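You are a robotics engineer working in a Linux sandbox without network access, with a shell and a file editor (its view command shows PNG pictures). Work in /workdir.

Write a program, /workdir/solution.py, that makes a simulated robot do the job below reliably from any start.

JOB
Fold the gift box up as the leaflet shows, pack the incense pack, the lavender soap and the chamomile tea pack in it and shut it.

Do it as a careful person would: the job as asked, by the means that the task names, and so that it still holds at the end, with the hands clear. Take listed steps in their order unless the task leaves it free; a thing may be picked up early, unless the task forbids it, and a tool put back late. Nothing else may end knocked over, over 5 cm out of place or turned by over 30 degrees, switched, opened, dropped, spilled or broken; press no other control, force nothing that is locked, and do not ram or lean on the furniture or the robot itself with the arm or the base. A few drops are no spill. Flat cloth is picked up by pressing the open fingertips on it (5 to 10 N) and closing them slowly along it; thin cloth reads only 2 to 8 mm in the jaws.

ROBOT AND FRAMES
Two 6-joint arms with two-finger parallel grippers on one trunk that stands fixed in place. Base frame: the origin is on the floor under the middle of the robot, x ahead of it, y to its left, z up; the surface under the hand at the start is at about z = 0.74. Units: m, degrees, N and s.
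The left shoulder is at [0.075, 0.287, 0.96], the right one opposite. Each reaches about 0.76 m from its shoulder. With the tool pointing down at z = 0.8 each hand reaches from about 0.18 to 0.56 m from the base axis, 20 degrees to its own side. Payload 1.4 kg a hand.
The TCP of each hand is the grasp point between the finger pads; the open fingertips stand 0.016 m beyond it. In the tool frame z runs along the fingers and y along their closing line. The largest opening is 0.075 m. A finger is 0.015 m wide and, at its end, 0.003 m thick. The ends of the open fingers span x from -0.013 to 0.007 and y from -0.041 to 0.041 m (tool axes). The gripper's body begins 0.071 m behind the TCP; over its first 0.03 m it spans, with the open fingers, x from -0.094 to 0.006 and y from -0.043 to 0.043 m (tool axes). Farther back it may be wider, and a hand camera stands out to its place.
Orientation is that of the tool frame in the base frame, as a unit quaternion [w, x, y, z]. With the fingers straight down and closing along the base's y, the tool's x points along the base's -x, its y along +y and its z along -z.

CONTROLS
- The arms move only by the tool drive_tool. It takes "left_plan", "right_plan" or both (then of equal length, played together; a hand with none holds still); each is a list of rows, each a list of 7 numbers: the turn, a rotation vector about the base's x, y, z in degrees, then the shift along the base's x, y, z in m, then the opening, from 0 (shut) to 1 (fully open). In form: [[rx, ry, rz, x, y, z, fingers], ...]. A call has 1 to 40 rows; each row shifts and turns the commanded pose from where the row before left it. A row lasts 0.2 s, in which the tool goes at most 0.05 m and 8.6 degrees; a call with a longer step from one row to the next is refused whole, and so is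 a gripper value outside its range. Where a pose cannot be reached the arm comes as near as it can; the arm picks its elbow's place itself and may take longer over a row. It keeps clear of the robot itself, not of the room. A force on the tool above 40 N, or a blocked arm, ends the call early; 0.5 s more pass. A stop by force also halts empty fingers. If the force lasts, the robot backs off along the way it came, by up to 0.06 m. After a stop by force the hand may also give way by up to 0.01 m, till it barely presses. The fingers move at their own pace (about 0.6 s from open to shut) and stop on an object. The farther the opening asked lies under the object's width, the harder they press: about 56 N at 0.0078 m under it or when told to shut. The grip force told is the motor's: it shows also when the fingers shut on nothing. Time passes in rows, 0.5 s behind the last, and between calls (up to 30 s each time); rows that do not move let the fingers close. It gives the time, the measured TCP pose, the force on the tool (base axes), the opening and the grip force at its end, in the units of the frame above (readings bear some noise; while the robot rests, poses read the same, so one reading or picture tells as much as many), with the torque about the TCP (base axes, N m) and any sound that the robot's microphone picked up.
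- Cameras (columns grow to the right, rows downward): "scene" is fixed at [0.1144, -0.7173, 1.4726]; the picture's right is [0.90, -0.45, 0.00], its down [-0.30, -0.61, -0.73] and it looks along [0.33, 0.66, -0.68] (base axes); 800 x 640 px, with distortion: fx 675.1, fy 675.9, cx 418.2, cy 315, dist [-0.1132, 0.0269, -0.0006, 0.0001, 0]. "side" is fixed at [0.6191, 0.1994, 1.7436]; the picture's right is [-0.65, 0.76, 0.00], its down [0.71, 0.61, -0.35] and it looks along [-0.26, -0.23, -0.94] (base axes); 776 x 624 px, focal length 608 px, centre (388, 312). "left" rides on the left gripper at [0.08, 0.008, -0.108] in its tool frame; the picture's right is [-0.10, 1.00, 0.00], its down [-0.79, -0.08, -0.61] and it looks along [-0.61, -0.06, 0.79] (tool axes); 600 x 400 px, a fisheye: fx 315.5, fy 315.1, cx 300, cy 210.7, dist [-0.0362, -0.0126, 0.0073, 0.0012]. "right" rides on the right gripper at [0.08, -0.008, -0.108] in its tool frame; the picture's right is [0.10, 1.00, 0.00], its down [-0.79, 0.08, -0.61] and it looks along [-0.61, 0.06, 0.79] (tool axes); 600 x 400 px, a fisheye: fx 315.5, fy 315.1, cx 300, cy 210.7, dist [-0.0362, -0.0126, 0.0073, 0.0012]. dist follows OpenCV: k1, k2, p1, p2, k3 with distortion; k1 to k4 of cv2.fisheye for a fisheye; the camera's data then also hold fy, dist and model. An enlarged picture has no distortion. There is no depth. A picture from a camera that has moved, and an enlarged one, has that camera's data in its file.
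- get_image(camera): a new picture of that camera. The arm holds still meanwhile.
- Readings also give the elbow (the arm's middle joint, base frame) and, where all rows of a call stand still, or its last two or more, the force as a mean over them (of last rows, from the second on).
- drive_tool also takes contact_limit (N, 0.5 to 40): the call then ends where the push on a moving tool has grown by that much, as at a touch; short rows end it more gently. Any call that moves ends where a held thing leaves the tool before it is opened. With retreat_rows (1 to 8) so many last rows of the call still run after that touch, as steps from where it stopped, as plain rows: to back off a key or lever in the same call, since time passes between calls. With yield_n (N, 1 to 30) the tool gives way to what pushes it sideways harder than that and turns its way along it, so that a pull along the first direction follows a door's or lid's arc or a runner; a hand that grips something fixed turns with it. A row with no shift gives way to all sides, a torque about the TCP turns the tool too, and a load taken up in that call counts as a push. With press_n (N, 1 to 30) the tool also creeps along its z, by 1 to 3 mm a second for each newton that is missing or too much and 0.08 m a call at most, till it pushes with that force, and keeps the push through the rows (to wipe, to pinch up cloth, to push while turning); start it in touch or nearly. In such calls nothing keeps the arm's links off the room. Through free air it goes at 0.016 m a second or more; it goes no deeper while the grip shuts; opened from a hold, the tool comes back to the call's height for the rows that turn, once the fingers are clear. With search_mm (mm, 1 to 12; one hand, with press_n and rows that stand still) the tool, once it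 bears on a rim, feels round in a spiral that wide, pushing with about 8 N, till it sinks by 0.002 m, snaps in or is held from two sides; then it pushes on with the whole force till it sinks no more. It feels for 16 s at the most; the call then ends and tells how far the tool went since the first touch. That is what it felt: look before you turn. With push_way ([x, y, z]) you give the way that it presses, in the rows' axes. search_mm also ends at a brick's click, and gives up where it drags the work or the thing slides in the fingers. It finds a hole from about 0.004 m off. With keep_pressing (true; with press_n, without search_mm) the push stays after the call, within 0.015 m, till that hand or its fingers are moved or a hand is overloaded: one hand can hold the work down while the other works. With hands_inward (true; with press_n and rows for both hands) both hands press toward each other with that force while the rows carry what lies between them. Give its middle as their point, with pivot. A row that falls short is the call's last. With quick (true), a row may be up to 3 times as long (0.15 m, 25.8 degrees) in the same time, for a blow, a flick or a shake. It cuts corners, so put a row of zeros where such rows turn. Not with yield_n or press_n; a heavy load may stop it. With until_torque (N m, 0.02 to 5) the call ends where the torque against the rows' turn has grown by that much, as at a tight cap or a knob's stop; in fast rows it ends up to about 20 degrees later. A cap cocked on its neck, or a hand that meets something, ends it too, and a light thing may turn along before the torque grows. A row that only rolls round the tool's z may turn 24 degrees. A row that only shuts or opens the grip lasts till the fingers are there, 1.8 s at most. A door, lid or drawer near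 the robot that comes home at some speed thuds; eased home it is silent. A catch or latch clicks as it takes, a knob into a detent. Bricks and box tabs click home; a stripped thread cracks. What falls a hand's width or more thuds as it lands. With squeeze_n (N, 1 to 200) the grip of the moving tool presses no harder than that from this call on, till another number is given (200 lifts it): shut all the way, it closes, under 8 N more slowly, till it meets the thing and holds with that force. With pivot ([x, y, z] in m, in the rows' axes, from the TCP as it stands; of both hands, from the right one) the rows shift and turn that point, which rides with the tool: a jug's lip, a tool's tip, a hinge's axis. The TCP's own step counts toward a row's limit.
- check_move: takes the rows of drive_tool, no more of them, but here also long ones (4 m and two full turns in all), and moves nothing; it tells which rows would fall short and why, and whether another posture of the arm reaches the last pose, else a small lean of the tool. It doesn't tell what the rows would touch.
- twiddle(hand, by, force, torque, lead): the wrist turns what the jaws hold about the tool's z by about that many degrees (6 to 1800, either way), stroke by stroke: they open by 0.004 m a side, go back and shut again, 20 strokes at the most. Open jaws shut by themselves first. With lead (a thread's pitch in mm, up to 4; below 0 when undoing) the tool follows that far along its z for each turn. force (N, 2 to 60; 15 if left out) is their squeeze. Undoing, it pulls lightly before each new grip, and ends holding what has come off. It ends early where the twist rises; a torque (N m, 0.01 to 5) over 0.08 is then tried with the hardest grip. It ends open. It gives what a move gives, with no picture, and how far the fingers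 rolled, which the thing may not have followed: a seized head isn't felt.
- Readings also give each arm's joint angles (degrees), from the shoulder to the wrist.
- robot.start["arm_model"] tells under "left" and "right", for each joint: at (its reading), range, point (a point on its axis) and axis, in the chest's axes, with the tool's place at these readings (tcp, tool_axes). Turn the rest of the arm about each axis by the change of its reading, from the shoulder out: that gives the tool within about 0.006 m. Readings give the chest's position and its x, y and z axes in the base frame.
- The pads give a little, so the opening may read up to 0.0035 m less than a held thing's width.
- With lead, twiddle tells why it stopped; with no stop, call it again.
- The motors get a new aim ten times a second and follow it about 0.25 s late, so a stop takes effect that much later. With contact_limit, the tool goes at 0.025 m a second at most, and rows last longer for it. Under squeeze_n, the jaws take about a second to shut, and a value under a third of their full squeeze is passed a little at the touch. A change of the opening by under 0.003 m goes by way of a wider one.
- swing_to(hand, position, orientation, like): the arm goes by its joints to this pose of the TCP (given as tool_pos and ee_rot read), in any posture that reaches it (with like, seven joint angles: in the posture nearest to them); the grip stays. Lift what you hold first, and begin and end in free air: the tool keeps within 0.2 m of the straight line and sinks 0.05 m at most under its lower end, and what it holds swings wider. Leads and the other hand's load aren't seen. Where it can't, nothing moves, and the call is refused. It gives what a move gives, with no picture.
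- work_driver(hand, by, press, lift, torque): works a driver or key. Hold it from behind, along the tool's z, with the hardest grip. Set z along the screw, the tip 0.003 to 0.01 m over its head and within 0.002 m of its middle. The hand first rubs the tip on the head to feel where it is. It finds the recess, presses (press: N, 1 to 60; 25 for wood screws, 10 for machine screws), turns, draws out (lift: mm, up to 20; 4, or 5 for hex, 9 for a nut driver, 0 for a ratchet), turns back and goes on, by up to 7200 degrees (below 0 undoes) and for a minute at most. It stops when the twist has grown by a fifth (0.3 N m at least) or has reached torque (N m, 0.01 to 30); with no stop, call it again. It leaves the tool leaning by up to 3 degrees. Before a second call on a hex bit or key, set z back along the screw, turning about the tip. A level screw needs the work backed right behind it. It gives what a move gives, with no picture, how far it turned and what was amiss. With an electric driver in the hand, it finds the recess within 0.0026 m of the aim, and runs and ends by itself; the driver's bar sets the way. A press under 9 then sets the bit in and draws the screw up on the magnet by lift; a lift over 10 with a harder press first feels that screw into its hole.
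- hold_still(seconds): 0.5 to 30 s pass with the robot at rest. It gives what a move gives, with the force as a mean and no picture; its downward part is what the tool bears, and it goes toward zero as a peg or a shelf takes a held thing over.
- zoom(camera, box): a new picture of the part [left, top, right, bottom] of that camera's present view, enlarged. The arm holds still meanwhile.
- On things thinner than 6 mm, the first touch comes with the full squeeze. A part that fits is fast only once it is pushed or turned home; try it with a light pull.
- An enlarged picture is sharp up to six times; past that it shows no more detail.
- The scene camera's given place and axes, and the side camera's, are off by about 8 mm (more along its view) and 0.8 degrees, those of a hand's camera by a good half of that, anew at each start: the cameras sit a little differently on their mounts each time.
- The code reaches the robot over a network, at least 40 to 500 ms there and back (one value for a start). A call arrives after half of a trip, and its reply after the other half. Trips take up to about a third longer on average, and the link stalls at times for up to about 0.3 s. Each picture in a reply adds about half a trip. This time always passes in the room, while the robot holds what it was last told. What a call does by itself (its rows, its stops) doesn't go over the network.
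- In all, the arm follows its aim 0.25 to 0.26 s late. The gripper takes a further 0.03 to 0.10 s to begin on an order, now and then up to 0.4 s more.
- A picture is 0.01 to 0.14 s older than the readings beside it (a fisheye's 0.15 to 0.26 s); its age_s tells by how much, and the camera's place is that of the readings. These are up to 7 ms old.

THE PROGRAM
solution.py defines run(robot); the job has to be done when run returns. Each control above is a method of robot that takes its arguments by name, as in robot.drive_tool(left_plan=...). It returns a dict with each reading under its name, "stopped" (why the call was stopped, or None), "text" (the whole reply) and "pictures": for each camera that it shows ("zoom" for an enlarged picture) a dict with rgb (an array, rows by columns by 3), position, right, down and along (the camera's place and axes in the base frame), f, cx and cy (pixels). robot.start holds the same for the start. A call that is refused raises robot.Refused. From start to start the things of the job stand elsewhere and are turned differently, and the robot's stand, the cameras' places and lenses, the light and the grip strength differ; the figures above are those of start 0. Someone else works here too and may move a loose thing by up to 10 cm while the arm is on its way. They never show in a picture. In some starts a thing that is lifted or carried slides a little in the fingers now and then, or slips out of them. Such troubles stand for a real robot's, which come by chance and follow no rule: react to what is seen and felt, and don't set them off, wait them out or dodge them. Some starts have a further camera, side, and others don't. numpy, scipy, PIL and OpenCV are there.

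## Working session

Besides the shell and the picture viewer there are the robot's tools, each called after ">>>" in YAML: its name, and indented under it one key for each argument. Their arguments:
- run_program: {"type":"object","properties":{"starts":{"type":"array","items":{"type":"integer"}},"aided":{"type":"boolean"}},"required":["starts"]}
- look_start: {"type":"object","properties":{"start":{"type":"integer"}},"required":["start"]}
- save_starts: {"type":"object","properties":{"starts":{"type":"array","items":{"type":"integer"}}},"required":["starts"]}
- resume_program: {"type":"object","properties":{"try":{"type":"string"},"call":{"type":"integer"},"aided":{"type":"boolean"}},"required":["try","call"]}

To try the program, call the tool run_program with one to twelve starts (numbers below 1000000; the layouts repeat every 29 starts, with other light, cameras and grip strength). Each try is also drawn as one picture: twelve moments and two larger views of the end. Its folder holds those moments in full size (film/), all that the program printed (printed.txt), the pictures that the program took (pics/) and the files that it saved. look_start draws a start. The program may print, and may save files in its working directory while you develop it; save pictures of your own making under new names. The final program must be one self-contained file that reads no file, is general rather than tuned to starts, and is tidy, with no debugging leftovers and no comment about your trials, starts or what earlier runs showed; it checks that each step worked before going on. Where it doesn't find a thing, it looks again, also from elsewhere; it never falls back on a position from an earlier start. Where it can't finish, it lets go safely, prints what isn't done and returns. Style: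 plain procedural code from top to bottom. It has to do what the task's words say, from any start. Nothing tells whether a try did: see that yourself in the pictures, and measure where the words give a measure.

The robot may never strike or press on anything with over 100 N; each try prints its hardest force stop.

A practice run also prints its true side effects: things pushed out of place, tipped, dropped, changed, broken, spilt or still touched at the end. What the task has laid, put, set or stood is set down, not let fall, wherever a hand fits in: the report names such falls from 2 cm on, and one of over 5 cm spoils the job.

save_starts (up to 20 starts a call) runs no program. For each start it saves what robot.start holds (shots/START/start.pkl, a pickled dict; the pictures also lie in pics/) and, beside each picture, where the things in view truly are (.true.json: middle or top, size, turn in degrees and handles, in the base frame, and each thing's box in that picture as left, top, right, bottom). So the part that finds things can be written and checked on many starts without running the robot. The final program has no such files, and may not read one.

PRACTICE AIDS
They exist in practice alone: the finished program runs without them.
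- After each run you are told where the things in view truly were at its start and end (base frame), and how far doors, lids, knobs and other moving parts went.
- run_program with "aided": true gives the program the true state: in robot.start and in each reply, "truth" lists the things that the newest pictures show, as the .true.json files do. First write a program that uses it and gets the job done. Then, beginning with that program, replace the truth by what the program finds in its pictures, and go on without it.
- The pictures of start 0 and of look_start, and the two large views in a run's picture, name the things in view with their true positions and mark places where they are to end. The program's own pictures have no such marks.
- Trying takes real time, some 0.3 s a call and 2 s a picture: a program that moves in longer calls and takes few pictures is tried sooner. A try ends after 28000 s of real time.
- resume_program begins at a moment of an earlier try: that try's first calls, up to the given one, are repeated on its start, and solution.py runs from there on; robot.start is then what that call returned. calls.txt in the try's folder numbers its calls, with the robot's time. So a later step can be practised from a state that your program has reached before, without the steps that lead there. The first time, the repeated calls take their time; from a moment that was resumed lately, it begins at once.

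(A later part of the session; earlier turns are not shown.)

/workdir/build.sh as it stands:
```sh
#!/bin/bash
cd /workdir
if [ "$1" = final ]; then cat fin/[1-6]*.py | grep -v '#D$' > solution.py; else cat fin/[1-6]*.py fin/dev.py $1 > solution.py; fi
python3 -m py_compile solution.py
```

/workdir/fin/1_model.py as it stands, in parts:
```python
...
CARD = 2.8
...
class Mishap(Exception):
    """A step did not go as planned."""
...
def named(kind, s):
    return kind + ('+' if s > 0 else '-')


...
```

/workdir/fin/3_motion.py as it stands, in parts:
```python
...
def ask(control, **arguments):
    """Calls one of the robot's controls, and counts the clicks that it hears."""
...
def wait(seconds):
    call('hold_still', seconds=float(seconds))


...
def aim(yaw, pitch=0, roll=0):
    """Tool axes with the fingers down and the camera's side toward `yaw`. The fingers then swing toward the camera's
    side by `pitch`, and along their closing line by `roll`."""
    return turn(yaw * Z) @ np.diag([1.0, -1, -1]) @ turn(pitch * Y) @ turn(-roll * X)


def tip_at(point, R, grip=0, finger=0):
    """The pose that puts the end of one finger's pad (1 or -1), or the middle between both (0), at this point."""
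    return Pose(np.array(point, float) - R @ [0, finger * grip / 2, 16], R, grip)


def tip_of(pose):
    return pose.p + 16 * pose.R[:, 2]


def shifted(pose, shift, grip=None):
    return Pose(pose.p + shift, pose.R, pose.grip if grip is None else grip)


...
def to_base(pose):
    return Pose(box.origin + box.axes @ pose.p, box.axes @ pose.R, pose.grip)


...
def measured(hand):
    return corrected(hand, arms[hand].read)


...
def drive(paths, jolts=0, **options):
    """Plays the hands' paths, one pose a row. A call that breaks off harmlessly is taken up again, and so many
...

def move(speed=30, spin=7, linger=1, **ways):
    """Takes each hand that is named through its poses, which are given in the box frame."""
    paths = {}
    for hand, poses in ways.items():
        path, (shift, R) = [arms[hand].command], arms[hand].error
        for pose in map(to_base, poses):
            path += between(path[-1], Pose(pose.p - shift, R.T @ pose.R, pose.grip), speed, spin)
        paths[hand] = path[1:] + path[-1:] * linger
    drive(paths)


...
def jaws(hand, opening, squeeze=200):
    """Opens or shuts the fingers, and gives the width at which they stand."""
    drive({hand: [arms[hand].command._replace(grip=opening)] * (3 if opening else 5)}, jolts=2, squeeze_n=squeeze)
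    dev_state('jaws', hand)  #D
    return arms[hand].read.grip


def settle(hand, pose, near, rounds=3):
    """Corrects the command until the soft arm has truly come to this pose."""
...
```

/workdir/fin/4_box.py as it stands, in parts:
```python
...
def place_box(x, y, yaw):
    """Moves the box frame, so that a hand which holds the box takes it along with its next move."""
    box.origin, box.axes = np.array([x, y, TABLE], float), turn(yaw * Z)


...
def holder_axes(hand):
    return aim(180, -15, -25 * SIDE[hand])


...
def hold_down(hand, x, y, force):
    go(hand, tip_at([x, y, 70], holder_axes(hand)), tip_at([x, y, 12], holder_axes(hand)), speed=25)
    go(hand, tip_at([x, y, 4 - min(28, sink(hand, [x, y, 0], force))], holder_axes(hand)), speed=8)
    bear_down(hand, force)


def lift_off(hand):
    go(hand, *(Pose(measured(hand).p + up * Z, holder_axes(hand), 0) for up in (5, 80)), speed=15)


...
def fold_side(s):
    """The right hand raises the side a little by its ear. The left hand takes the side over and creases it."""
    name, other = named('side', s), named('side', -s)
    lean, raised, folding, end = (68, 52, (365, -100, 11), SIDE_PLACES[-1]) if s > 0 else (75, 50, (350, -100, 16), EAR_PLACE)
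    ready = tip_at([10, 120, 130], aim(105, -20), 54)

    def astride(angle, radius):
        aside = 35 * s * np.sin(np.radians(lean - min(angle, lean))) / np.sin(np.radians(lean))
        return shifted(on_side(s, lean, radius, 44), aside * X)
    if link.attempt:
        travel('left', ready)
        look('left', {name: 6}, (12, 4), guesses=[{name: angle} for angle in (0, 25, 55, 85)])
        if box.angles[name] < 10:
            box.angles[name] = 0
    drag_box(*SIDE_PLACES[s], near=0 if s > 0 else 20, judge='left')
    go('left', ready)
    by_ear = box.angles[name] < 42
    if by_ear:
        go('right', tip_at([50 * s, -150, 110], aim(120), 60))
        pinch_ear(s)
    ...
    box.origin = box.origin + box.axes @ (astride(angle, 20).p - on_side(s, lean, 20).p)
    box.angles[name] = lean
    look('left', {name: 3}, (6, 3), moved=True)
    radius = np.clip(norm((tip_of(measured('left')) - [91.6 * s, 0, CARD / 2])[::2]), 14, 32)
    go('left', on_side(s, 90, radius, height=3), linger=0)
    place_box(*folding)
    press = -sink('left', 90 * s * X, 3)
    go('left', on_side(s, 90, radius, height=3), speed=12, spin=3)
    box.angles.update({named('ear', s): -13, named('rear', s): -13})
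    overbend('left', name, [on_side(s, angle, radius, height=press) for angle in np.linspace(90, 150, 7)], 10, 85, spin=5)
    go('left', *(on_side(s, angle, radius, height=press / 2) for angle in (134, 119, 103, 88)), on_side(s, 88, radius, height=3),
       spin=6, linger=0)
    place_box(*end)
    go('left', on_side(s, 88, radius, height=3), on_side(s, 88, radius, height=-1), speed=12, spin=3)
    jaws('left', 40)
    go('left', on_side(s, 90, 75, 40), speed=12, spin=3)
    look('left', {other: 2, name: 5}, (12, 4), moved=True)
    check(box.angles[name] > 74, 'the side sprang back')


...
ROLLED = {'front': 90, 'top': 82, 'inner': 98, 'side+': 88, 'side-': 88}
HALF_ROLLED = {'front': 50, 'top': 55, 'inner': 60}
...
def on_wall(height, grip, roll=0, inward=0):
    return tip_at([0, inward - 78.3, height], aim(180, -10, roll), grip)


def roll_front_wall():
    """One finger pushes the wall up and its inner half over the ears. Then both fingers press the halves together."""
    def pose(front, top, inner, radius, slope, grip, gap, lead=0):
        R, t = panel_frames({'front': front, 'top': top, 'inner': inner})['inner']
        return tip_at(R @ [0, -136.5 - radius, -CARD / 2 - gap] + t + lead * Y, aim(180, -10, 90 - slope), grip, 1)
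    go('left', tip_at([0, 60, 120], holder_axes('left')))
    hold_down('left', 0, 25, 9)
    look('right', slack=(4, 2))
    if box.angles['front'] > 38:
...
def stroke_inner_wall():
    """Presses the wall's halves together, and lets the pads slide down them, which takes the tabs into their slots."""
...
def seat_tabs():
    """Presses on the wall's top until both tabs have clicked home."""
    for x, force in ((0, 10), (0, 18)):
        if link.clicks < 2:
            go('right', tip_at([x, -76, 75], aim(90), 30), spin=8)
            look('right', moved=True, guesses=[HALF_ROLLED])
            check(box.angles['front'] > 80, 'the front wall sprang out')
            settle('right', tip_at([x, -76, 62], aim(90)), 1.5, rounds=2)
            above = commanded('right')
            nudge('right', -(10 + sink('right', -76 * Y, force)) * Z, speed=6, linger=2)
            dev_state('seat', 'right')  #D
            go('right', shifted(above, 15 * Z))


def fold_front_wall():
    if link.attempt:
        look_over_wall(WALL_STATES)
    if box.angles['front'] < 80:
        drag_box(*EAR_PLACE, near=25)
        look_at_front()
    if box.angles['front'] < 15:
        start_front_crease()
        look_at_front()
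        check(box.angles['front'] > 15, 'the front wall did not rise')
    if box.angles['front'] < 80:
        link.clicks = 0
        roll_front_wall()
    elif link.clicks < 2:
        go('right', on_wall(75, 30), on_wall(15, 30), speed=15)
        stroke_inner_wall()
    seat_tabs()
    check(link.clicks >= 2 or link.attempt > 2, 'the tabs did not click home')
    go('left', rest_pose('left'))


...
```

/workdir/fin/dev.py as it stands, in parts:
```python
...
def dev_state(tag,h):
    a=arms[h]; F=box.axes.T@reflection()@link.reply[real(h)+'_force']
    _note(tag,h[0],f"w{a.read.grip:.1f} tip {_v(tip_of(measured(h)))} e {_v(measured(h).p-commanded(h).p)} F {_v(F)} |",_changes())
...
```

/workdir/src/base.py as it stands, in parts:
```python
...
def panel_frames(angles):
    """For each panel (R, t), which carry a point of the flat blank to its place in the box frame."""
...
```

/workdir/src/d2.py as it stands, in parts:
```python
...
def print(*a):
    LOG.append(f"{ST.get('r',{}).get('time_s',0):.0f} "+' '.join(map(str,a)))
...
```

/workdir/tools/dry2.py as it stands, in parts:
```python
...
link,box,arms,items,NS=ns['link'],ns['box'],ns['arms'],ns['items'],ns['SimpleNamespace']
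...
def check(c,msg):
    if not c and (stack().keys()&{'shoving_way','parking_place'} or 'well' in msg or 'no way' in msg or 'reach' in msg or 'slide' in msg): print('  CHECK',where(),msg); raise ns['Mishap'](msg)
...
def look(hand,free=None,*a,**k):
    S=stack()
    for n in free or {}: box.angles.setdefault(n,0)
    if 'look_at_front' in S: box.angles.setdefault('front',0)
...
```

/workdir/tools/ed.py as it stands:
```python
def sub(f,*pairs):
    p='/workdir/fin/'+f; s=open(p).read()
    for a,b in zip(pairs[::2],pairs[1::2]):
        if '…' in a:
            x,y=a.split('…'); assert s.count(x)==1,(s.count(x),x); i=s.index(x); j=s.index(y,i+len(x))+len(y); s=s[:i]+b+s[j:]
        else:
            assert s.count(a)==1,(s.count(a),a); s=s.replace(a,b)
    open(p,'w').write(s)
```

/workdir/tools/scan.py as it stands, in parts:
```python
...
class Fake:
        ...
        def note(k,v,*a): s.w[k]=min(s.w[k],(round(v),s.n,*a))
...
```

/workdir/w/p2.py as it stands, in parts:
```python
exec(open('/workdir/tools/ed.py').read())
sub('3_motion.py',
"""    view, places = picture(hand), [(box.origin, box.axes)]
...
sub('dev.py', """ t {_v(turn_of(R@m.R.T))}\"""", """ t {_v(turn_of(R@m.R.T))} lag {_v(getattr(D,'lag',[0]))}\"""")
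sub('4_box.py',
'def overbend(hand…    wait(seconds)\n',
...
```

```bash
cd /workdir; cp -r fin w/fin_074; cat > /tmp/e.py <<'E'
exec(open('/workdir/tools/ed.py').read())
sub('4_box.py',
"""        look('left', {name: 6}, (12, 4), guesses""", """        look('left', {name: 6, **dict.fromkeys(ears, 4)}, (12, 4), guesses""",
"""    name, other = named('side', s), named('side', -s)
    lean,""", """    name, other, ears = named('side', s), named('side', -s), (named('ear', s), named('rear', s))
    lean,""",
"""    box.angles.update({named('ear', s): -13, named('rear', s): -13})
""","",
"""np.linspace(90, 150, 7)], 10, 85, spin=5)
""","""np.linspace(90, 150, 7)], 10, 85, spin=5)
    box.angles.update(dict.fromkeys(ears, -13))
""",
"""def roll_front_wall():…    stroke_inner_wall()
""",
'''def push_inner_wall():
    """One finger pushes the wall up and its inner half over the ears."""
    def pose(front, top, inner, radius, slope, grip, gap, lead=0):
        R, t = panel_frames({'front': front, 'top': top, 'inner': inner})['inner']
        return tip_at(R @ [0, -136.5 - radius, -CARD / 2 - gap] + t + lead * Y, aim(180, -10, 90 - slope), grip, 1)
    start = box.angles['front']
    go('right', tip_at([0, -225, 70], aim(180, -10, 35)), shifted(pose(start, 0, 0, 28, 55, 0, 18), -35 * Y),
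       pose(start, 0, 0, 28, 55, 0, 14), speed=20)
    for stage in ((40, 5, 5, 26, 55, 0, 2, 3), (60, 12, 8, 26, 58, 10, 2, 6), (78, 15, 10, 28, 62, 35, 2, 9), (90, 30, 12, 30, 65, 50, 2, 12),
                  (90, 50, 25, 32, 65, 54, 0, 10), (90, 65, 45, 35, 68, 54, -2, 6), (90, 75, 62, 38, 72, 48, -4, 2)):
        go('right', pose(*stage), speed=10, jolts=1)


def guide_inner_wall():
    """The same for a wall that is bent over from before, and would only curl up: the other finger props it meanwhile."""
    way = [tip_at([0, y, z], aim(180, -10, roll), grip, 1) for y, z, roll, grip in (
        (-170, 115, 40, 60), (-145, 78, 60, 60), (-109, 76, 60, 60), (-79, 82, 60, 60), (-47, 83, 58, 58),
        (-41, 64, 38, 46), (-38, 50, 18, 42), (-42, 36, 6, 38), (-49, 22, 3, 32))]
    go('right', *way[:2], speed=20)
    for pose in way[2:]:
        go('right', pose, speed=10, spin=5, jolts=1)


def roll_front_wall():
    """While the left hand holds the box down, the right one rolls the wall over the ears and presses its halves together."""
    go('left', tip_at([0, 60, 120], holder_axes('left')))
    hold_down('left', 0, 25, 9)
    look('right', slack=(4, 2))
    link.clicks = 0
    (push_inner_wall if box.angles['front'] < 40 else guide_inner_wall)()
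    box.angles.update(HALF_ROLLED)
    go('right', on_wall(4, 34, 10, 4), on_wall(-6, 30, 3, 2), speed=5, spin=4, jolts=1)
    dev_state('low', 'right')  #D
    lift_off('left')
    go('left', tip_at([0, 200, 150], holder_axes('left')))
    go('right', on_wall(2, 30), on_wall(3, 14), speed=6, spin=4, linger=0, jolts=1)
    if not (7 < jaws('right', 0) < 12 and tip_of(measured('right'))[2] < 17):
        jaws('right', 70)
        raise Mishap('the inner wall did not come down')
    box.angles.update(ROLLED)
    jaws('right', 13)
    stroke_inner_wall()
''',
"""            look('right', moved=True, guesses=[HALF_ROLLED])
            check(box.angles['front'] > 80, 'the front wall sprang out')
""","""            look('right', moved=True)
""",
"""        link.clicks = 0
        roll_front_wall()""","""        roll_front_wall()""",
"""    for x, force in ((0, 10), (0, 18)):
        if link.clicks < 2:
            go('right', tip_at([x, -76, 75]""","""    for force in (10, 18):
        if link.clicks < 2:
            go('right', tip_at([0, -76, 75]""",
"settle('right', tip_at([x, -76, 62]","settle('right', tip_at([0, -76, 62]",
)
sub('3_motion.py',
"def move(speed=30, spin=7, linger=1, **ways):","def move(speed=30, spin=7, linger=1, jolts=0, **ways):",
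"""path[-1:] * linger
    drive(paths)""","""path[-1:] * linger
    drive(paths, jolts)""")
E
python3 /tmp/e.py; grep -n "find_box\|def start_afresh" -A0 fin/6_run.py
cat > w/x_front.py <<'E'

import random
CH=SimpleNamespace(rng=None,front=None,n=0)
_go=go
def go(hand,*poses,**pace):
    _go(hand,*poses,**pace)
    if CH.front is not None and hand=='right':
        if CH.n>1 and CH.front<40: wait(0.5); ask('get_image',camera='scene'); dev_state('  g','right')
        CH.front-=1
        if CH.front<0: CH.front=None; jaws('right',75); raise Mishap('FORCED')
_roll=roll_front_wall
def roll_front_wall():
    CH.rng=CH.rng or random.Random(int(link.robot.start['pictures']['left']['rgb'].sum()))
    CH.n+=1
    CH.front={1:CH.rng.choice((3,4,4,5,5,6,7)),2:8}.get(CH.n,30); link.note('FORCED front',CH.front)
    try: _roll()
    finally: CH.front=None
_co=carry_out
def carry_out(title,*a):
    if title.startswith('raise the back'): return False
    return _co(title,*a)
E
PRE="_f=look_at_front
def look_at_front():
    _f(); box.angles['front']=50" UNTIL='raise the back' python3 tools/dry2.py 0 | cut -c1-200;  PRE="_f=look_at_front
def look_at_front():
    _f(); box.angles['front']=50" OFS="(15,-20,4)" ONLY='front' UNTIL='raise the back' python3 tools/dry2.py 0 | cut -c1-200
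```

```text
5:def start_afresh(step):
--
10:        find_box(views, [heading(box.axes[:, 0])], 30, LID_STATES if step is shut_lid else ({},))
start 0
  put chamomi left [610. 400. 750.] -170
  62 /2 fold_side/overbend/ask  table -2 ('hand1', 'left', 1)
  94 /2 fold_side/overbend/ask  table 1 ('hand1', 'left', 1)
start 0
fold and lock the fron  (-5, 'r', '_wall/guide_inner_wall') (60, '_wall/guide_inner_wall') (39,)
```

```bash
cd /workdir; cat > /tmp/t.py <<'E'
import sys,glob
sys.path.insert(0,'/workdir/tools')
import col
exec(''.join(l for f in sorted(glob.glob('/workdir/fin/[1-6]*.py')) for l in open(f) if not l.rstrip().endswith('#D')))
for pitch,yaw in ((-10,180),(0,180),(10,180),(-10,170),(0,170),(-10,190)):
  for off in ((0,0,0),(15,-20,4),(20,-20,-3),(-10,10,-3)):
    place_box(381+off[0],-105+off[1],11+off[2]); r=[]
    for y,z,roll,grip in ((-170, 115, 40, 60), (-145, 78, 60, 60), (-109, 76, 60, 60), (-79, 82, 60, 60), (-47, 83, 58, 58),(-41, 64, 38, 46)):
        p=to_base(tip_at([0,y,z],aim(yaw,pitch,roll),grip,1)); q,m=col.aik('right',p.p/1000,p.R); r.append(round(m))
        if y==-145: Q=q.round()
    print(pitch,yaw,off,r,Q)
E
python3 /tmp/t.py
```

```text
-10 180 (0, 0, 0) [23, 12, 22, 30, 30, 49] [-15.  62.  74.  76.  35. -48.]
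-10 180 (15, -20, 4) [12, -5, 6, 14, 26, 47] [-15.  73.  50.  93.  38. -55.]
-10 180 (20, -20, -3) [22, 10, 20, 28, 30, 49] [-18.  64.  69.  78.  35. -48.]
-10 180 (-10, 10, -3) [30, 22, 30, 29, 30, 50] [-15.  55.  86.  66.  34. -44.]
0 180 (0, 0, 0) [12, 4, 14, 21, 31, 43] [-14.  67.  66.  84.  38. -43.]
0 180 (15, -20, 4) [-1, -14, -2, 5, 16, 33] [-15.  81.  38. 102.  41. -49.]
0 180 (20, -20, -3) [10, 1, 11, 18, 28, 41] [-17.  69.  61.  87.  38. -43.]
0 180 (-10, 10, -3) [19, 14, 23, 31, 31, 49] [-15.  60.  80.  74.  37. -40.]
10 180 (0, 0, 0) [1, -4, 5, 11, 20, 29] [-14.  72.  58.  92.  41. -39.]
10 180 (15, -20, 4) [-17, -33, -12, -4, 6, 19] [-14.  94.  14. 118.  44. -43.]
10 180 (20, -20, -3) [-2, -7, 2, 8, 17, 27] [-17.  75.  51.  95.  41. -39.]
10 180 (-10, 10, -3) [9, 6, 14, 21, 30, 36] [-14.  65.  73.  82.  40. -35.]
-10 170 (0, 0, 0) [34, 30, 28, 28, 30, 51] [-17.  53.  89.  58.  32. -36.]
-10 170 (15, -20, 4) [24, 14, 25, 29, 30, 49] [-18.  63.  70.  74.  34. -43.]
-10 170 (20, -20, -3) [33, 28, 28, 28, 29, 50] [-20.  55.  85.  60.  32. -36.]
-10 170 (-10, 10, -3) [41, 29, 28, 27, 30, 52] [-17.  48. 100.  48.  31. -31.]
0 170 (0, 0, 0) [23, 20, 31, 29, 30, 50] [-17.  58.  82.  68.  34. -33.]
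0 170 (15, -20, 4) [11, 5, 15, 23, 31, 44] [-17.  69.  61.  83.  37. -39.]
0 170 (20, -20, -3) [21, 18, 29, 29, 30, 50] [-20.  60.  77.  70.  34. -33.]
0 170 (-10, 10, -3) [29, 30, 29, 28, 30, 50] [-17.  53.  93.  58.  33. -28.]
-10 190 (0, 0, 0) [13, -3, 6, 12, 23, 45] [-12.  70.  58.  91.  40. -58.]
-10 190 (15, -20, 4) [0, -32, -11, -3, 8, 35] [-13.  92.  14. 118.  42. -63.]
-10 190 (20, -20, -3) [10, -7, 3, 9, 20, 43] [-15.  73.  51.  95.  40. -58.]
-10 190 (-10, 10, -3) [20, 7, 15, 22, 31, 49] [-13.  63.  73.  81.  38. -55.]
```

```bash
cd /workdir; cat > /tmp/e.py <<'E'
exec(open('/workdir/tools/ed.py').read())
sub('4_box.py',"aim(180, -10, roll), grip, 1) for y, z, roll, grip in (","aim(180, -10 - roll / 5, roll), grip, 1) for y, z, roll, grip in (",
"(-170, 115, 40, 60), (-145, 78, 60, 60), (-109, 76, 60, 60), (-79, 82, 60, 60), (-47, 83, 58, 58),","(-170, 115, 40, 62), (-145, 78, 60, 62), (-109, 76, 60, 62), (-79, 82, 60, 62), (-46, 83, 58, 60),")
E
python3 /tmp/e.py; for o in "(0,0,0)" "(15,-20,4)" "(-15,10,-4)"; do PRE="_f=look_at_front
def look_at_front():
    _f(); box.angles['front']=50" OFS="$o" ONLY='front' UNTIL='raise the back' python3 tools/dry2.py 0 | cut -c1-200; done; PRE="_f=look_at_front
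def look_at_front():
    _f(); box.angles['front']=50" UNTIL='raise the back' python3 tools/dry2.py 0 | cut -c1-200; ./build.sh w/x_front.py
```

```text
start 0
fold and lock the fron  (11, 'l', 'at_front/look_at_front') (54, 'at_front/look_at_front') (39,)
start 0
fold and lock the fron  (4, 'r', '_wall/guide_inner_wall') (60, '_wall/guide_inner_wall') (39,)
start 0
fold and lock the fron  (11, 'l', 'at_front/look_at_front') (45, 'at_front/look_at_front') (39,)
start 0
  put chamomi left [610. 400. 750.] -170
  62 /2 fold_side/overbend/ask  table -2 ('hand1', 'left', 1)
  94 /2 fold_side/overbend/ask  table 1 ('hand1', 'left', 1)
```

>>> run_program:
  starts: [101,102,103,105,106,116,117,118,119,120]
  aided: true

```text
start 101: the program ran to its end; ended at 794 s after 503 calls; force stops 0; side effects: none; picture: runs/075_start101/film.png
truly, at the start (base frame, m): gift box middle [0.376, -0.025, 0.741], turned 38.0 degrees; incense pack middle [0.407, -0.29, 0.75], turned -155.0 degrees; gift box inside top [0.375, -0.023, 0.743], turned 38.0 degrees; lavender soap middle [0.623, 0.206, 0.75], turned -23.0 degrees; chamomile tea pack middle [0.477, 0.365, 0.75], turned -57.0 degrees; gift box left side middle [0.285, -0.096, 0.741], turned to 0.0 degrees (shut 90.0, open 0.0); gift box left front ear middle [0.352, -0.18, 0.741], turned to -0.0 degrees (shut 90.0, open 0.0); gift box front wall middle [0.441, -0.108, 0.741], turned to -0.0 degrees (shut 90.0, open 0.0); gift box left back ear middle [0.22, -0.014, 0.741], turned to 0.0 degrees (shut 90.0, open 0.0); gift box wall top middle [0.458, -0.129, 0.741], turned to -0.0 degrees (shut 90.0, open 0.0); gift box inner wall middle [0.475, -0.15, 0.741], turned to -0.0 degrees (shut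 90.0, open 0.0); gift box back wall middle [0.31, 0.058, 0.741], turned to -0.0 degrees (shut 90.0, open 0.0); gift box lid middle [0.248, 0.137, 0.741], turned to -0.0 degrees (shut 90.0, open 0.0); gift box right lid wing middle [0.329, 0.205, 0.741], turned to 0.0 degrees (shut 90.0, open 0.0); gift box right back ear middle [0.401, 0.13, 0.741], turned to 0.0 degrees (shut 90.0, open 0.0); gift box right side middle [0.466, 0.047, 0.741], turned to 0.0 degrees (shut 90.0, open 0.0)
truly, at the end (base frame, m): gift box middle [0.397, -0.127, 0.741], turned 11.0 degrees; incense pack middle [0.581, -0.368, 0.75], turned 171.0 degrees; gift box inside top [0.397, -0.125, 0.743], turned 11.0 degrees; lavender soap middle [0.623, 0.206, 0.75], turned -23.0 degrees; chamomile tea pack middle [0.477, 0.365, 0.75], turned -57.0 degrees; gift box left front ear middle [0.35, -0.215, 0.766], turned to 89.6 degrees (shut 90.0, open 0.0); gift box wall top middle [0.412, -0.204, 0.79], turned to 80.5 degrees (shut 90.0, open 0.0); gift box front wall middle [0.412, -0.207, 0.766], turned to 89.5 degrees (shut 90.0, open 0.0); gift box inner wall middle [0.411, -0.2, 0.767], turned to 98.5 degrees (shut 90.0, open 0.0); gift box left side middle [0.307, -0.144, 0.766], turned to 88.8 degrees (shut 90.0, open 0.0); gift box lid flap middle [0.341, 0.17, 0.742], turned to 0.0 degrees (shut 90.0, open 0.0); gift box right front ear middle [0.473, -0.192, 0.766], turned to 89.6 degrees (shut 90.0, open 0.0); gift box left back ear middle [0.318, -0.06, 0.766], turned to 85.1 degrees (shut 90.0, open 0.0); gift box lid middle [0.359, 0.076, 0.741], turned to 0.0 degrees (shut 90.0, open 0.0); gift box left lid wing middle [0.255, 0.06, 0.742], turned to 0.5 degrees (shut 90.0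, open 0.0); gift box right side middle [0.487, -0.11, 0.766], turned to 89.2 degrees (shut 90.0, open 0.0)
truly, parts that move: gift box left side turns from 90 (shut) to 0 (open) degrees: 0 at the start, 0 to 146 on the way, 88.8 at the end; gift box left front ear turns from 90 (shut) to 0 (open) degrees: -0 at the start, -22.8 to 147.4 on the way, 89.6 at the end; gift box front wall turns from 90 (shut) to 0 (open) degrees: -0 at the start, -2.1 to 90.7 on the way, 89.5 at the end; gift box left back ear turns from 90 (shut) to 0 (open) degrees: 0 at the start, -23.2 to 148.5 on the way, 85.1 at the end; gift box wall top turns from 90 (shut) to 0 (open) degrees: -0 at the start, -0.1 to 98.2 on the way, 80.5 at the end; gift box inner wall turns from 90 (shut) to 0 (open) degrees: -0 at the start, -0 to 105.6 on the way, 98.5 at the end; gift box back wall turns from 90 (shut) to 0 (open) degrees: -0 at the start, -1.6 to 2.8 on the way, -0 at the end; gift box lid turns from 90 (shut) to 0 (open) degrees: -0 at the start, -0.1 to 0.7 on the way, 0 at the end
fold and lock the front wall: FORCED
fold and lock the front wall: FORCED
Not done: raise the back wall; fold the near wing; fold the far wing; fold the flap; set the box down for packing; pack the incense pack; pack the lavender soap; pack the chamomile tea pack; shut the lid

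start 102: the program ran to its end; ended at 857 s after 505 calls; force stops 0; side effects: none; picture: runs/075_start102/film.png
truly, at the start (base frame, m): gift box middle [0.399, -0.129, 0.741], turned 33.0 degrees; incense pack middle [0.585, -0.463, 0.75], turned 164.0 degrees; gift box inside top [0.399, -0.128, 0.743], turned 33.0 degrees; lavender soap middle [0.626, 0.024, 0.75], turned 8.0 degrees; chamomile tea pack middle [0.473, 0.271, 0.75], turned -13.0 degrees; gift box left side middle [0.303, -0.193, 0.741], turned to 0.0 degrees (shut 90.0, open 0.0); gift box right lid wing middle [0.374, 0.104, 0.741], turned to 0.0 degrees (shut 90.0, open 0.0); gift box lid middle [0.287, 0.043, 0.741], turned to -0.0 degrees (shut 90.0, open 0.0); gift box left front ear middle [0.361, -0.282, 0.741], turned to -0.0 degrees (shut 90.0, open 0.0); gift box lid flap middle [0.234, 0.124, 0.741], turned to 0.0 degrees (shut 90.0, open 0.0); gift box front wall middle [0.457, -0.218, 0.741], turned to -0.0 degrees (shut 90.0, open 0.0); gift box left back ear middle [0.245, -0.104, 0.741], turned to 0.0 degrees (shut 90.0, open 0.0); gift box back wall middle [0.342, -0.041, 0.741], turned to -0.0 degrees (shut 90.0, open 0.0); gift box wall top middle [0.472, -0.241, 0.741], turned to -0.0 degrees (shut 90.0, open 0.0); gift box right back ear middle [0.439, 0.022, 0.741], turned to 0.0 degrees (shut 90.0, open 0.0); gift box inner wall middle [0.487, -0.264, 0.741], turned to -0.0 degrees (shut 90.0, open 0.0)
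truly, at the end (base frame, m): gift box middle [0.395, -0.121, 0.741], turned 10.0 degrees; incense pack middle [0.585, -0.463, 0.75], turned 164.0 degrees; gift box inside top [0.394, -0.119, 0.743], turned 10.0 degrees; lavender soap middle [0.61, 0.312, 0.75], turned 4.0 degrees; chamomile tea pack middle [0.465, 0.372, 0.75], turned 10.0 degrees; gift box left front ear middle [0.347, -0.209, 0.766], turned to 89.6 degrees (shut 90.0, open 0.0); gift box wall top middle [0.409, -0.198, 0.79], turned to 79.9 degrees (shut 90.0, open 0.0); gift box front wall middle [0.409, -0.202, 0.766], turned to 89.5 degrees (shut 90.0, open 0.0); gift box inner wall middle [0.408, -0.195, 0.767], turned to 99.1 degrees (shut 90.0, open 0.0); gift box left side middle [0.304, -0.137, 0.766], turned to 89.7 degrees (shut 90.0, open 0.0); gift box lid flap middle [0.341, 0.176, 0.741], turned to 0.0 degrees (shut 90.0, open 0.0); gift box right front ear middle [0.47, -0.187, 0.766], turned to 89.6 degrees (shut 90.0, open 0.0); gift box left back ear middle [0.317, -0.053, 0.766], turned to 84.5 degrees (shut 90.0, open 0.0); gift box lid middle [0.358, 0.082, 0.741], turned to -0.0 degrees (shut 90.0, open 0.0); gift box left lid wing middle [0.254, 0.066, 0.742], turned to 0.5 degrees (shut 90.0, open 0.0); gift box right side middle [0.485, -0.105, 0.766], turned to 89.9 degrees (shut 90.0, open 0.0)
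truly, parts that move: gift box left side turns from 90 (shut) to 0 (open) degrees: 0 at the start, 0 to 147 on the way, 89.7 at the end; gift box right lid wing turns from 90 (shut) to 0 (open) degrees: 0 at the start, 0 to 1 on the way, 0.8 at the end; gift box lid turns from 90 (shut) to 0 (open) degrees: -0 at the start, -0.2 to 1.2 on the way, -0 at the end; gift box left front ear turns from 90 (shut) to 0 (open) degrees: -0 at the start, -25.8 to 149.9 on the way, 89.6 at the end; gift box lid flap turns from 90 (shut) to 0 (open) degrees: 0 at the start, 0 to 0.3 on the way, 0 at the end; gift box front wall turns from 90 (shut) to 0 (open) degrees: -0 at the start, -2.3 to 90.7 on the way, 89.5 at the end; gift box left back ear turns from 90 (shut) to 0 (open) degrees: 0 at the start, -26.2 to 147.5 on the way, 84.5 at the end; gift box back wall turns from 90 (shut) to 0 (open) degrees: -0 at the start, -1.9 to 2.7 on the way, 0 at the end
fold and lock the front wall: FORCED
fold and lock the front wall: FORCED
Not done: raise the back wall; fold the near wing; fold the far wing; fold the flap; set the box down for packing; pack the incense pack; pack the lavender soap; pack the chamomile tea pack; shut the lid

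start 103: the program ran to its end; ended at 985 s after 550 calls; force stops 0; side effects: none; picture: runs/075_start103/film.png
truly, at the start (base frame, m): gift box middle [0.312, -0.115, 0.741], turned 15.0 degrees; incense pack middle [0.343, -0.404, 0.75], turned 60.0 degrees; gift box inside top [0.311, -0.114, 0.743], turned 15.0 degrees; lavender soap middle [0.504, 0.176, 0.75], turned 2.0 degrees; chamomile tea pack middle [0.381, 0.228, 0.75], turned 117.0 degrees; gift box front wall middle [0.339, -0.217, 0.741], turned to -0.0 degrees (shut 90.0, open 0.0); gift box wall top middle [0.347, -0.244, 0.741], turned to -0.0 degrees (shut 90.0, open 0.0); gift box right lid wing middle [0.358, 0.114, 0.741], turned to 0.0 degrees (shut 90.0, open 0.0); gift box inner wall middle [0.354, -0.27, 0.741], turned to 0.0 degrees (shut 90.0, open 0.0); gift box lid middle [0.258, 0.084, 0.741], turned to 0.0 degrees (shut 90.0, open 0.0); gift box left front ear middle [0.228, -0.249, 0.741], turned to -0.0 degrees (shut 90.0, open 0.0); gift box lid flap middle [0.232, 0.176, 0.741], turned to 0.0 degrees (shut 90.0, open 0.0); gift box right back ear middle [0.395, 0.016, 0.741], turned to 0.0 degrees (shut 90.0, open 0.0); gift box back wall middle [0.284, -0.013, 0.741], turned to -0.0 degrees (shut 90.0, open 0.0); gift box right front ear middle [0.451, -0.189, 0.741], turned to -0.0 degrees (shut 90.0, open 0.0); gift box left side middle [0.2, -0.146, 0.741], turned to 0.0 degrees (shut 90.0, open 0.0)
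truly, at the end (base frame, m): gift box middle [0.391, -0.112, 0.742], turned 11.0 degrees; incense pack middle [0.347, -0.43, 0.75], turned -24.0 degrees; gift box inside top [0.39, -0.11, 0.743], turned 11.0 degrees; lavender soap middle [0.523, 0.311, 0.75], turned 1.0 degrees; chamomile tea pack middle [0.374, 0.372, 0.75], turned -167.0 degrees; gift box left front ear middle [0.344, -0.2, 0.766], turned to 89.6 degrees (shut 90.0, open 0.0); gift box wall top middle [0.405, -0.189, 0.79], turned to 80.5 degrees (shut 90.0, open 0.0); gift box front wall middle [0.406, -0.192, 0.766], turned to 89.5 degrees (shut 90.0, open 0.0); gift box inner wall middle [0.405, -0.185, 0.767], turned to 98.5 degrees (shut 90.0, open 0.0); gift box lid flap middle [0.334, 0.185, 0.742], turned to 0.0 degrees (shut 90.0, open 0.0); gift box left side middle [0.3, -0.129, 0.766], turned to 88.8 degrees (shut 90.0, open 0.0); gift box right front ear middle [0.467, -0.177, 0.766], turned to 89.6 degrees (shut 90.0, open 0.0); gift box lid middle [0.352, 0.091, 0.741], turned to 0.0 degrees (shut 90.0, open 0.0); gift box left lid wing middle [0.248, 0.074, 0.742], turned to 0.6 degrees (shut 90.0, open 0.0); gift box left back ear middle [0.311, -0.045, 0.766], turned to 84.9 degrees (shut 90.0, open 0.0); gift box right lid wing middle [0.455, 0.114, 0.742], turned to 0.6 degrees (shut 90.0, open 0.0)
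truly, parts that move: gift box front wall turns from 90 (shut) to 0 (open) degrees: -0 at the start, -2.9 to 90.6 on the way, 89.5 at the end; gift box wall top turns from 90 (shut) to 0 (open) degrees: -0 at the start, -0.1 to 89.4 on the way, 80.5 at the end; gift box right lid wing turns from 90 (shut) to 0 (open) degrees: 0 at the start, 0 to 0.7 on the way, 0.6 at the end; gift box inner wall turns from 90 (shut) to 0 (open) degrees: 0 at the start, 0 to 109.5 on the way, 98.5 at the end; gift box lid turns from 90 (shut) to 0 (open) degrees: 0 at the start, -0.5 to 0.5 on the way, 0 at the end; gift box left front ear turns from 90 (shut) to 0 (open) degrees: -0 at the start, -23 to 148.8 on the way, 89.6 at the end; gift box lid flap turns from 90 (shut) to 0 (open) degrees: 0 at the start, 0 to 0.1 on the way, 0 at the end; gift box right back ear turns from 90 (shut) to 0 (open) degrees: 0 at the start, -29.2 to 148.5 on the way, 85 at the end
fold and lock the front wall: FORCED
fold and lock the front wall: FORCED
Not done: raise the back wall; fold the near wing; fold the far wing; fold the flap; set the box down for packing; pack the incense pack; pack the lavender soap; pack the chamomile tea pack; shut the lid

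start 105: the program ran to its end; ended at 1013 s after 540 calls; force stops 0; side effects: none; picture: runs/075_start105/film.png
truly, at the start (base frame, m): gift box middle [0.306, -0.067, 0.741], turned -17.0 degrees; incense pack middle [0.473, -0.315, 0.75], turned 50.0 degrees; gift box inside top [0.307, -0.065, 0.743], turned -17.0 degrees; lavender soap middle [0.669, 0.239, 0.75], turned -59.0 degrees; chamomile tea pack middle [0.517, 0.336, 0.75], turned 136.0 degrees; gift box lid middle [0.367, 0.131, 0.741], turned to 0.0 degrees (shut 90.0, open 0.0); gift box left lid wing middle [0.267, 0.164, 0.741], turned to 0.0 degrees (shut 90.0, open 0.0); gift box back wall middle [0.337, 0.034, 0.741], turned to -0.0 degrees (shut 90.0, open 0.0); gift box left back ear middle [0.227, 0.068, 0.741], turned to 0.0 degrees (shut 90.0, open 0.0); gift box front wall middle [0.275, -0.168, 0.741], turned to -0.0 degrees (shut 90.0, open 0.0); gift box wall top middle [0.267, -0.194, 0.741], turned to -0.0 degrees (shut 90.0, open 0.0); gift box lid flap middle [0.395, 0.222, 0.741], turned to 0.0 degrees (shut 90.0, open 0.0); gift box inner wall middle [0.259, -0.22, 0.741], turned to 0.0 degrees (shut 90.0, open 0.0); gift box right front ear middle [0.385, -0.203, 0.741], turned to -0.0 degrees (shut 90.0, open 0.0); gift box right lid wing middle [0.468, 0.103, 0.741], turned to 0.0 degrees (shut 90.0, open 0.0); gift box right side middle [0.417, -0.101, 0.741], turned to 0.0 degrees (shut 90.0, open 0.0)
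truly, at the end (base frame, m): gift box middle [0.395, -0.111, 0.742], turned 12.0 degrees; incense pack middle [0.495, -0.433, 0.75], turned -17.0 degrees; gift box inside top [0.394, -0.109, 0.743], turned 12.0 degrees; lavender soap middle [0.61, 0.428, 0.75], turned 8.0 degrees; chamomile tea pack middle [0.517, 0.336, 0.75], turned 136.0 degrees; gift box left front ear middle [0.35, -0.2, 0.766], turned to 89.6 degrees (shut 90.0, open 0.0); gift box wall top middle [0.411, -0.187, 0.79], turned to 80.5 degrees (shut 90.0, open 0.0); gift box lid flap middle [0.332, 0.185, 0.742], turned to 0.1 degrees (shut 90.0, open 0.0); gift box front wall middle [0.412, -0.191, 0.766], turned to 89.5 degrees (shut 90.0, open 0.0); gift box inner wall middle [0.41, -0.184, 0.767], turned to 98.5 degrees (shut 90.0, open 0.0); gift box left side middle [0.305, -0.13, 0.766], turned to 88.8 degrees (shut 90.0, open 0.0); gift box right front ear middle [0.472, -0.174, 0.766], turned to 89.6 degrees (shut 90.0, open 0.0); gift box lid middle [0.352, 0.091, 0.741], turned to 0.0 degrees (shut 90.0, open 0.0); gift box left lid wing middle [0.248, 0.072, 0.742], turned to 0.6 degrees (shut 90.0, open 0.0); gift box left back ear middle [0.315, -0.046, 0.766], turned to 86.5 degrees (shut 90.0, open 0.0); gift box right lid wing middle [0.454, 0.116, 0.742], turned to 0.5 degrees (shut 90.0, open 0.0)
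truly, parts that move: gift box lid turns from 90 (shut) to 0 (open) degrees: 0 at the start, -0.4 to 0.3 on the way, 0 at the end; gift box left lid wing turns from 90 (shut) to 0 (open) degrees: 0 at the start, 0 to 0.9 on the way, 0.6 at the end; gift box back wall turns from 90 (shut) to 0 (open) degrees: -0 at the start, -1.6 to 5.9 on the way, -0 at the end; gift box left back ear turns from 90 (shut) to 0 (open) degrees: 0 at the start, -21.9 to 148.9 on the way, 86.5 at the end; gift box front wall turns from 90 (shut) to 0 (open) degrees: -0 at the start, -1 to 90.7 on the way, 89.5 at the end; gift box wall top turns from 90 (shut) to 0 (open) degrees: -0 at the start, -0.2 to 89.6 on the way, 80.5 at the end; gift box lid flap turns from 90 (shut) to 0 (open) degrees: 0 at the start, 0 to 0.2 on the way, 0.1 at the end; gift box inner wall turns from 90 (shut) to 0 (open) degrees: 0 at the start, 0 to 109 on the way, 98.5 at the end
fold and lock the front wall: FORCED
fold and lock the front wall: FORCED
Not done: raise the back wall; fold the near wing; fold the far wing; fold the flap; set the box down for packing; pack the incense pack; pack the lavender soap; pack the chamomile tea pack; shut the lid

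start 106: the program ran to its end; ended at 1011 s after 557 calls; force stops 0; side effects: none; picture: runs/075_start106/film.png
truly, at the start (base frame, m): gift box middle [0.299, -0.202, 0.741], turned -7.0 degrees; incense pack middle [0.407, -0.483, 0.75], turned -87.0 degrees; gift box inside top [0.299, -0.2, 0.743], turned -7.0 degrees; lavender soap middle [0.55, -0.018, 0.75], turned -85.0 degrees; chamomile tea pack middle [0.399, 0.216, 0.75], turned 176.0 degrees; gift box inner wall middle [0.279, -0.361, 0.741], turned to 0.0 degrees (shut 90.0, open 0.0); gift box wall top middle [0.283, -0.334, 0.741], turned to -0.0 degrees (shut 90.0, open 0.0); gift box left lid wing middle [0.22, 0.019, 0.741], turned to 0.0 degrees (shut 90.0, open 0.0); gift box lid middle [0.324, 0.003, 0.741], turned to 0.0 degrees (shut 90.0, open 0.0); gift box front wall middle [0.286, -0.307, 0.741], turned to -0.0 degrees (shut 90.0, open 0.0); gift box right front ear middle [0.4, -0.323, 0.741], turned to -0.0 degrees (shut 90.0, open 0.0); gift box lid flap middle [0.335, 0.098, 0.741], turned to 0.0 degrees (shut 90.0, open 0.0); gift box back wall middle [0.312, -0.097, 0.741], turned to -0.0 degrees (shut 90.0, open 0.0); gift box left back ear middle [0.197, -0.083, 0.741], turned to 0.0 degrees (shut 90.0, open 0.0); gift box left front ear middle [0.171, -0.294, 0.741], turned to -0.0 degrees (shut 90.0, open 0.0); gift box right lid wing middle [0.429, -0.007, 0.741], turned to 0.0 degrees (shut 90.0, open 0.0)
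truly, at the end (base frame, m): gift box middle [0.38, -0.107, 0.742], turned 10.0 degrees; incense pack middle [0.468, -0.47, 0.75], turned -21.0 degrees; gift box inside top [0.38, -0.106, 0.743], turned 10.0 degrees; lavender soap middle [0.55, 0.31, 0.75], turned 1.0 degrees; chamomile tea pack middle [0.406, 0.371, 0.75], turned -169.0 degrees; gift box left front ear middle [0.332, -0.195, 0.766], turned to 89.6 degrees (shut 90.0, open 0.0); gift box wall top middle [0.394, -0.185, 0.79], turned to 79.6 degrees (shut 90.0, open 0.0); gift box front wall middle [0.394, -0.188, 0.766], turned to 89.5 degrees (shut 90.0, open 0.0); gift box inner wall middle [0.393, -0.181, 0.767], turned to 99.4 degrees (shut 90.0, open 0.0); gift box lid flap middle [0.329, 0.191, 0.742], turned to 0.0 degrees (shut 90.0, open 0.0); gift box left side middle [0.29, -0.123, 0.766], turned to 88.9 degrees (shut 90.0, open 0.0); gift box right front ear middle [0.455, -0.174, 0.766], turned to 89.6 degrees (shut 90.0, open 0.0); gift box lid middle [0.345, 0.096, 0.741], turned to 0.1 degrees (shut 90.0, open 0.0); gift box left lid wing middle [0.241, 0.081, 0.742], turned to 0.7 degrees (shut 90.0, open 0.0); gift box left back ear middle [0.303, -0.04, 0.766], turned to 86.8 degrees (shut 90.0, open 0.0); gift box right lid wing middle [0.449, 0.117, 0.742], turned to 0.4 degrees (shut 90.0, open 0.0)
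truly, parts that move: gift box inner wall turns from 90 (shut) to 0 (open) degrees: 0 at the start, 0 to 109.2 on the way, 99.4 at the end; gift box wall top turns from 90 (shut) to 0 (open) degrees: -0 at the start, -0.1 to 90.9 on the way, 79.6 at the end; gift box left lid wing turns from 90 (shut) to 0 (open) degrees: 0 at the start, 0 to 1.1 on the way, 0.7 at the end; gift box lid turns from 90 (shut) to 0 (open) degrees: 0 at the start, -0.8 to 0.7 on the way, 0.1 at the end; gift box front wall turns from 90 (shut) to 0 (open) degrees: -0 at the start, -1.7 to 90.7 on the way, 89.5 at the end; gift box right front ear turns from 90 (shut) to 0 (open) degrees: -0 at the start, -27.6 to 148.3 on the way, 89.6 at the end; gift box lid flap turns from 90 (shut) to 0 (open) degrees: 0 at the start, -0.1 to 0.2 on the way, 0 at the end; gift box back wall turns from 90 (shut) to 0 (open) degrees: -0 at the start, -1.4 to 4.2 on the way, -0.1 at the end
fold and lock the front wall: FORCED
fold and lock the front wall: FORCED
Not done: raise the back wall; fold the near wing; fold the far wing; fold the flap; set the box down for packing; pack the incense pack; pack the lavender soap; pack the chamomile tea pack; shut the lid

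start 116: the program ran to its end; ended at 943 s after 536 calls; force stops 0; side effects: none; picture: runs/075_start116/film.png
truly, at the start (base frame, m): gift box middle [0.364, -0.056, 0.741], turned 33.0 degrees; incense pack middle [0.469, -0.406, 0.75], turned 24.0 degrees; gift box inside top [0.363, -0.055, 0.743], turned 33.0 degrees; lavender soap middle [0.507, 0.303, 0.75], turned 108.0 degrees; chamomile tea pack middle [0.577, 0.122, 0.75], turned -52.0 degrees; gift box lid middle [0.252, 0.117, 0.741], turned to 0.0 degrees (shut 90.0, open 0.0); gift box right lid wing middle [0.339, 0.177, 0.741], turned to 0.0 degrees (shut 90.0, open 0.0); gift box back wall middle [0.306, 0.033, 0.741], turned to -0.0 degrees (shut 90.0, open 0.0); gift box right back ear middle [0.404, 0.095, 0.741], turned to 0.0 degrees (shut 90.0, open 0.0); gift box lid flap middle [0.2, 0.198, 0.741], turned to 0.0 degrees (shut 90.0, open 0.0); gift box left lid wing middle [0.162, 0.063, 0.741], turned to 0.0 degrees (shut 90.0, open 0.0); gift box left side middle [0.267, -0.119, 0.741], turned to 0.0 degrees (shut 90.0, open 0.0); gift box left back ear middle [0.21, -0.03, 0.741], turned to 0.0 degrees (shut 90.0, open 0.0); gift box left front ear middle [0.325, -0.209, 0.741], turned to -0.0 degrees (shut 90.0, open 0.0); gift box right side middle [0.461, 0.007, 0.741], turned to 0.0 degrees (shut 90.0, open 0.0); gift box front wall middle [0.421, -0.145, 0.741], turned to -0.0 degrees (shut 90.0, open 0.0)
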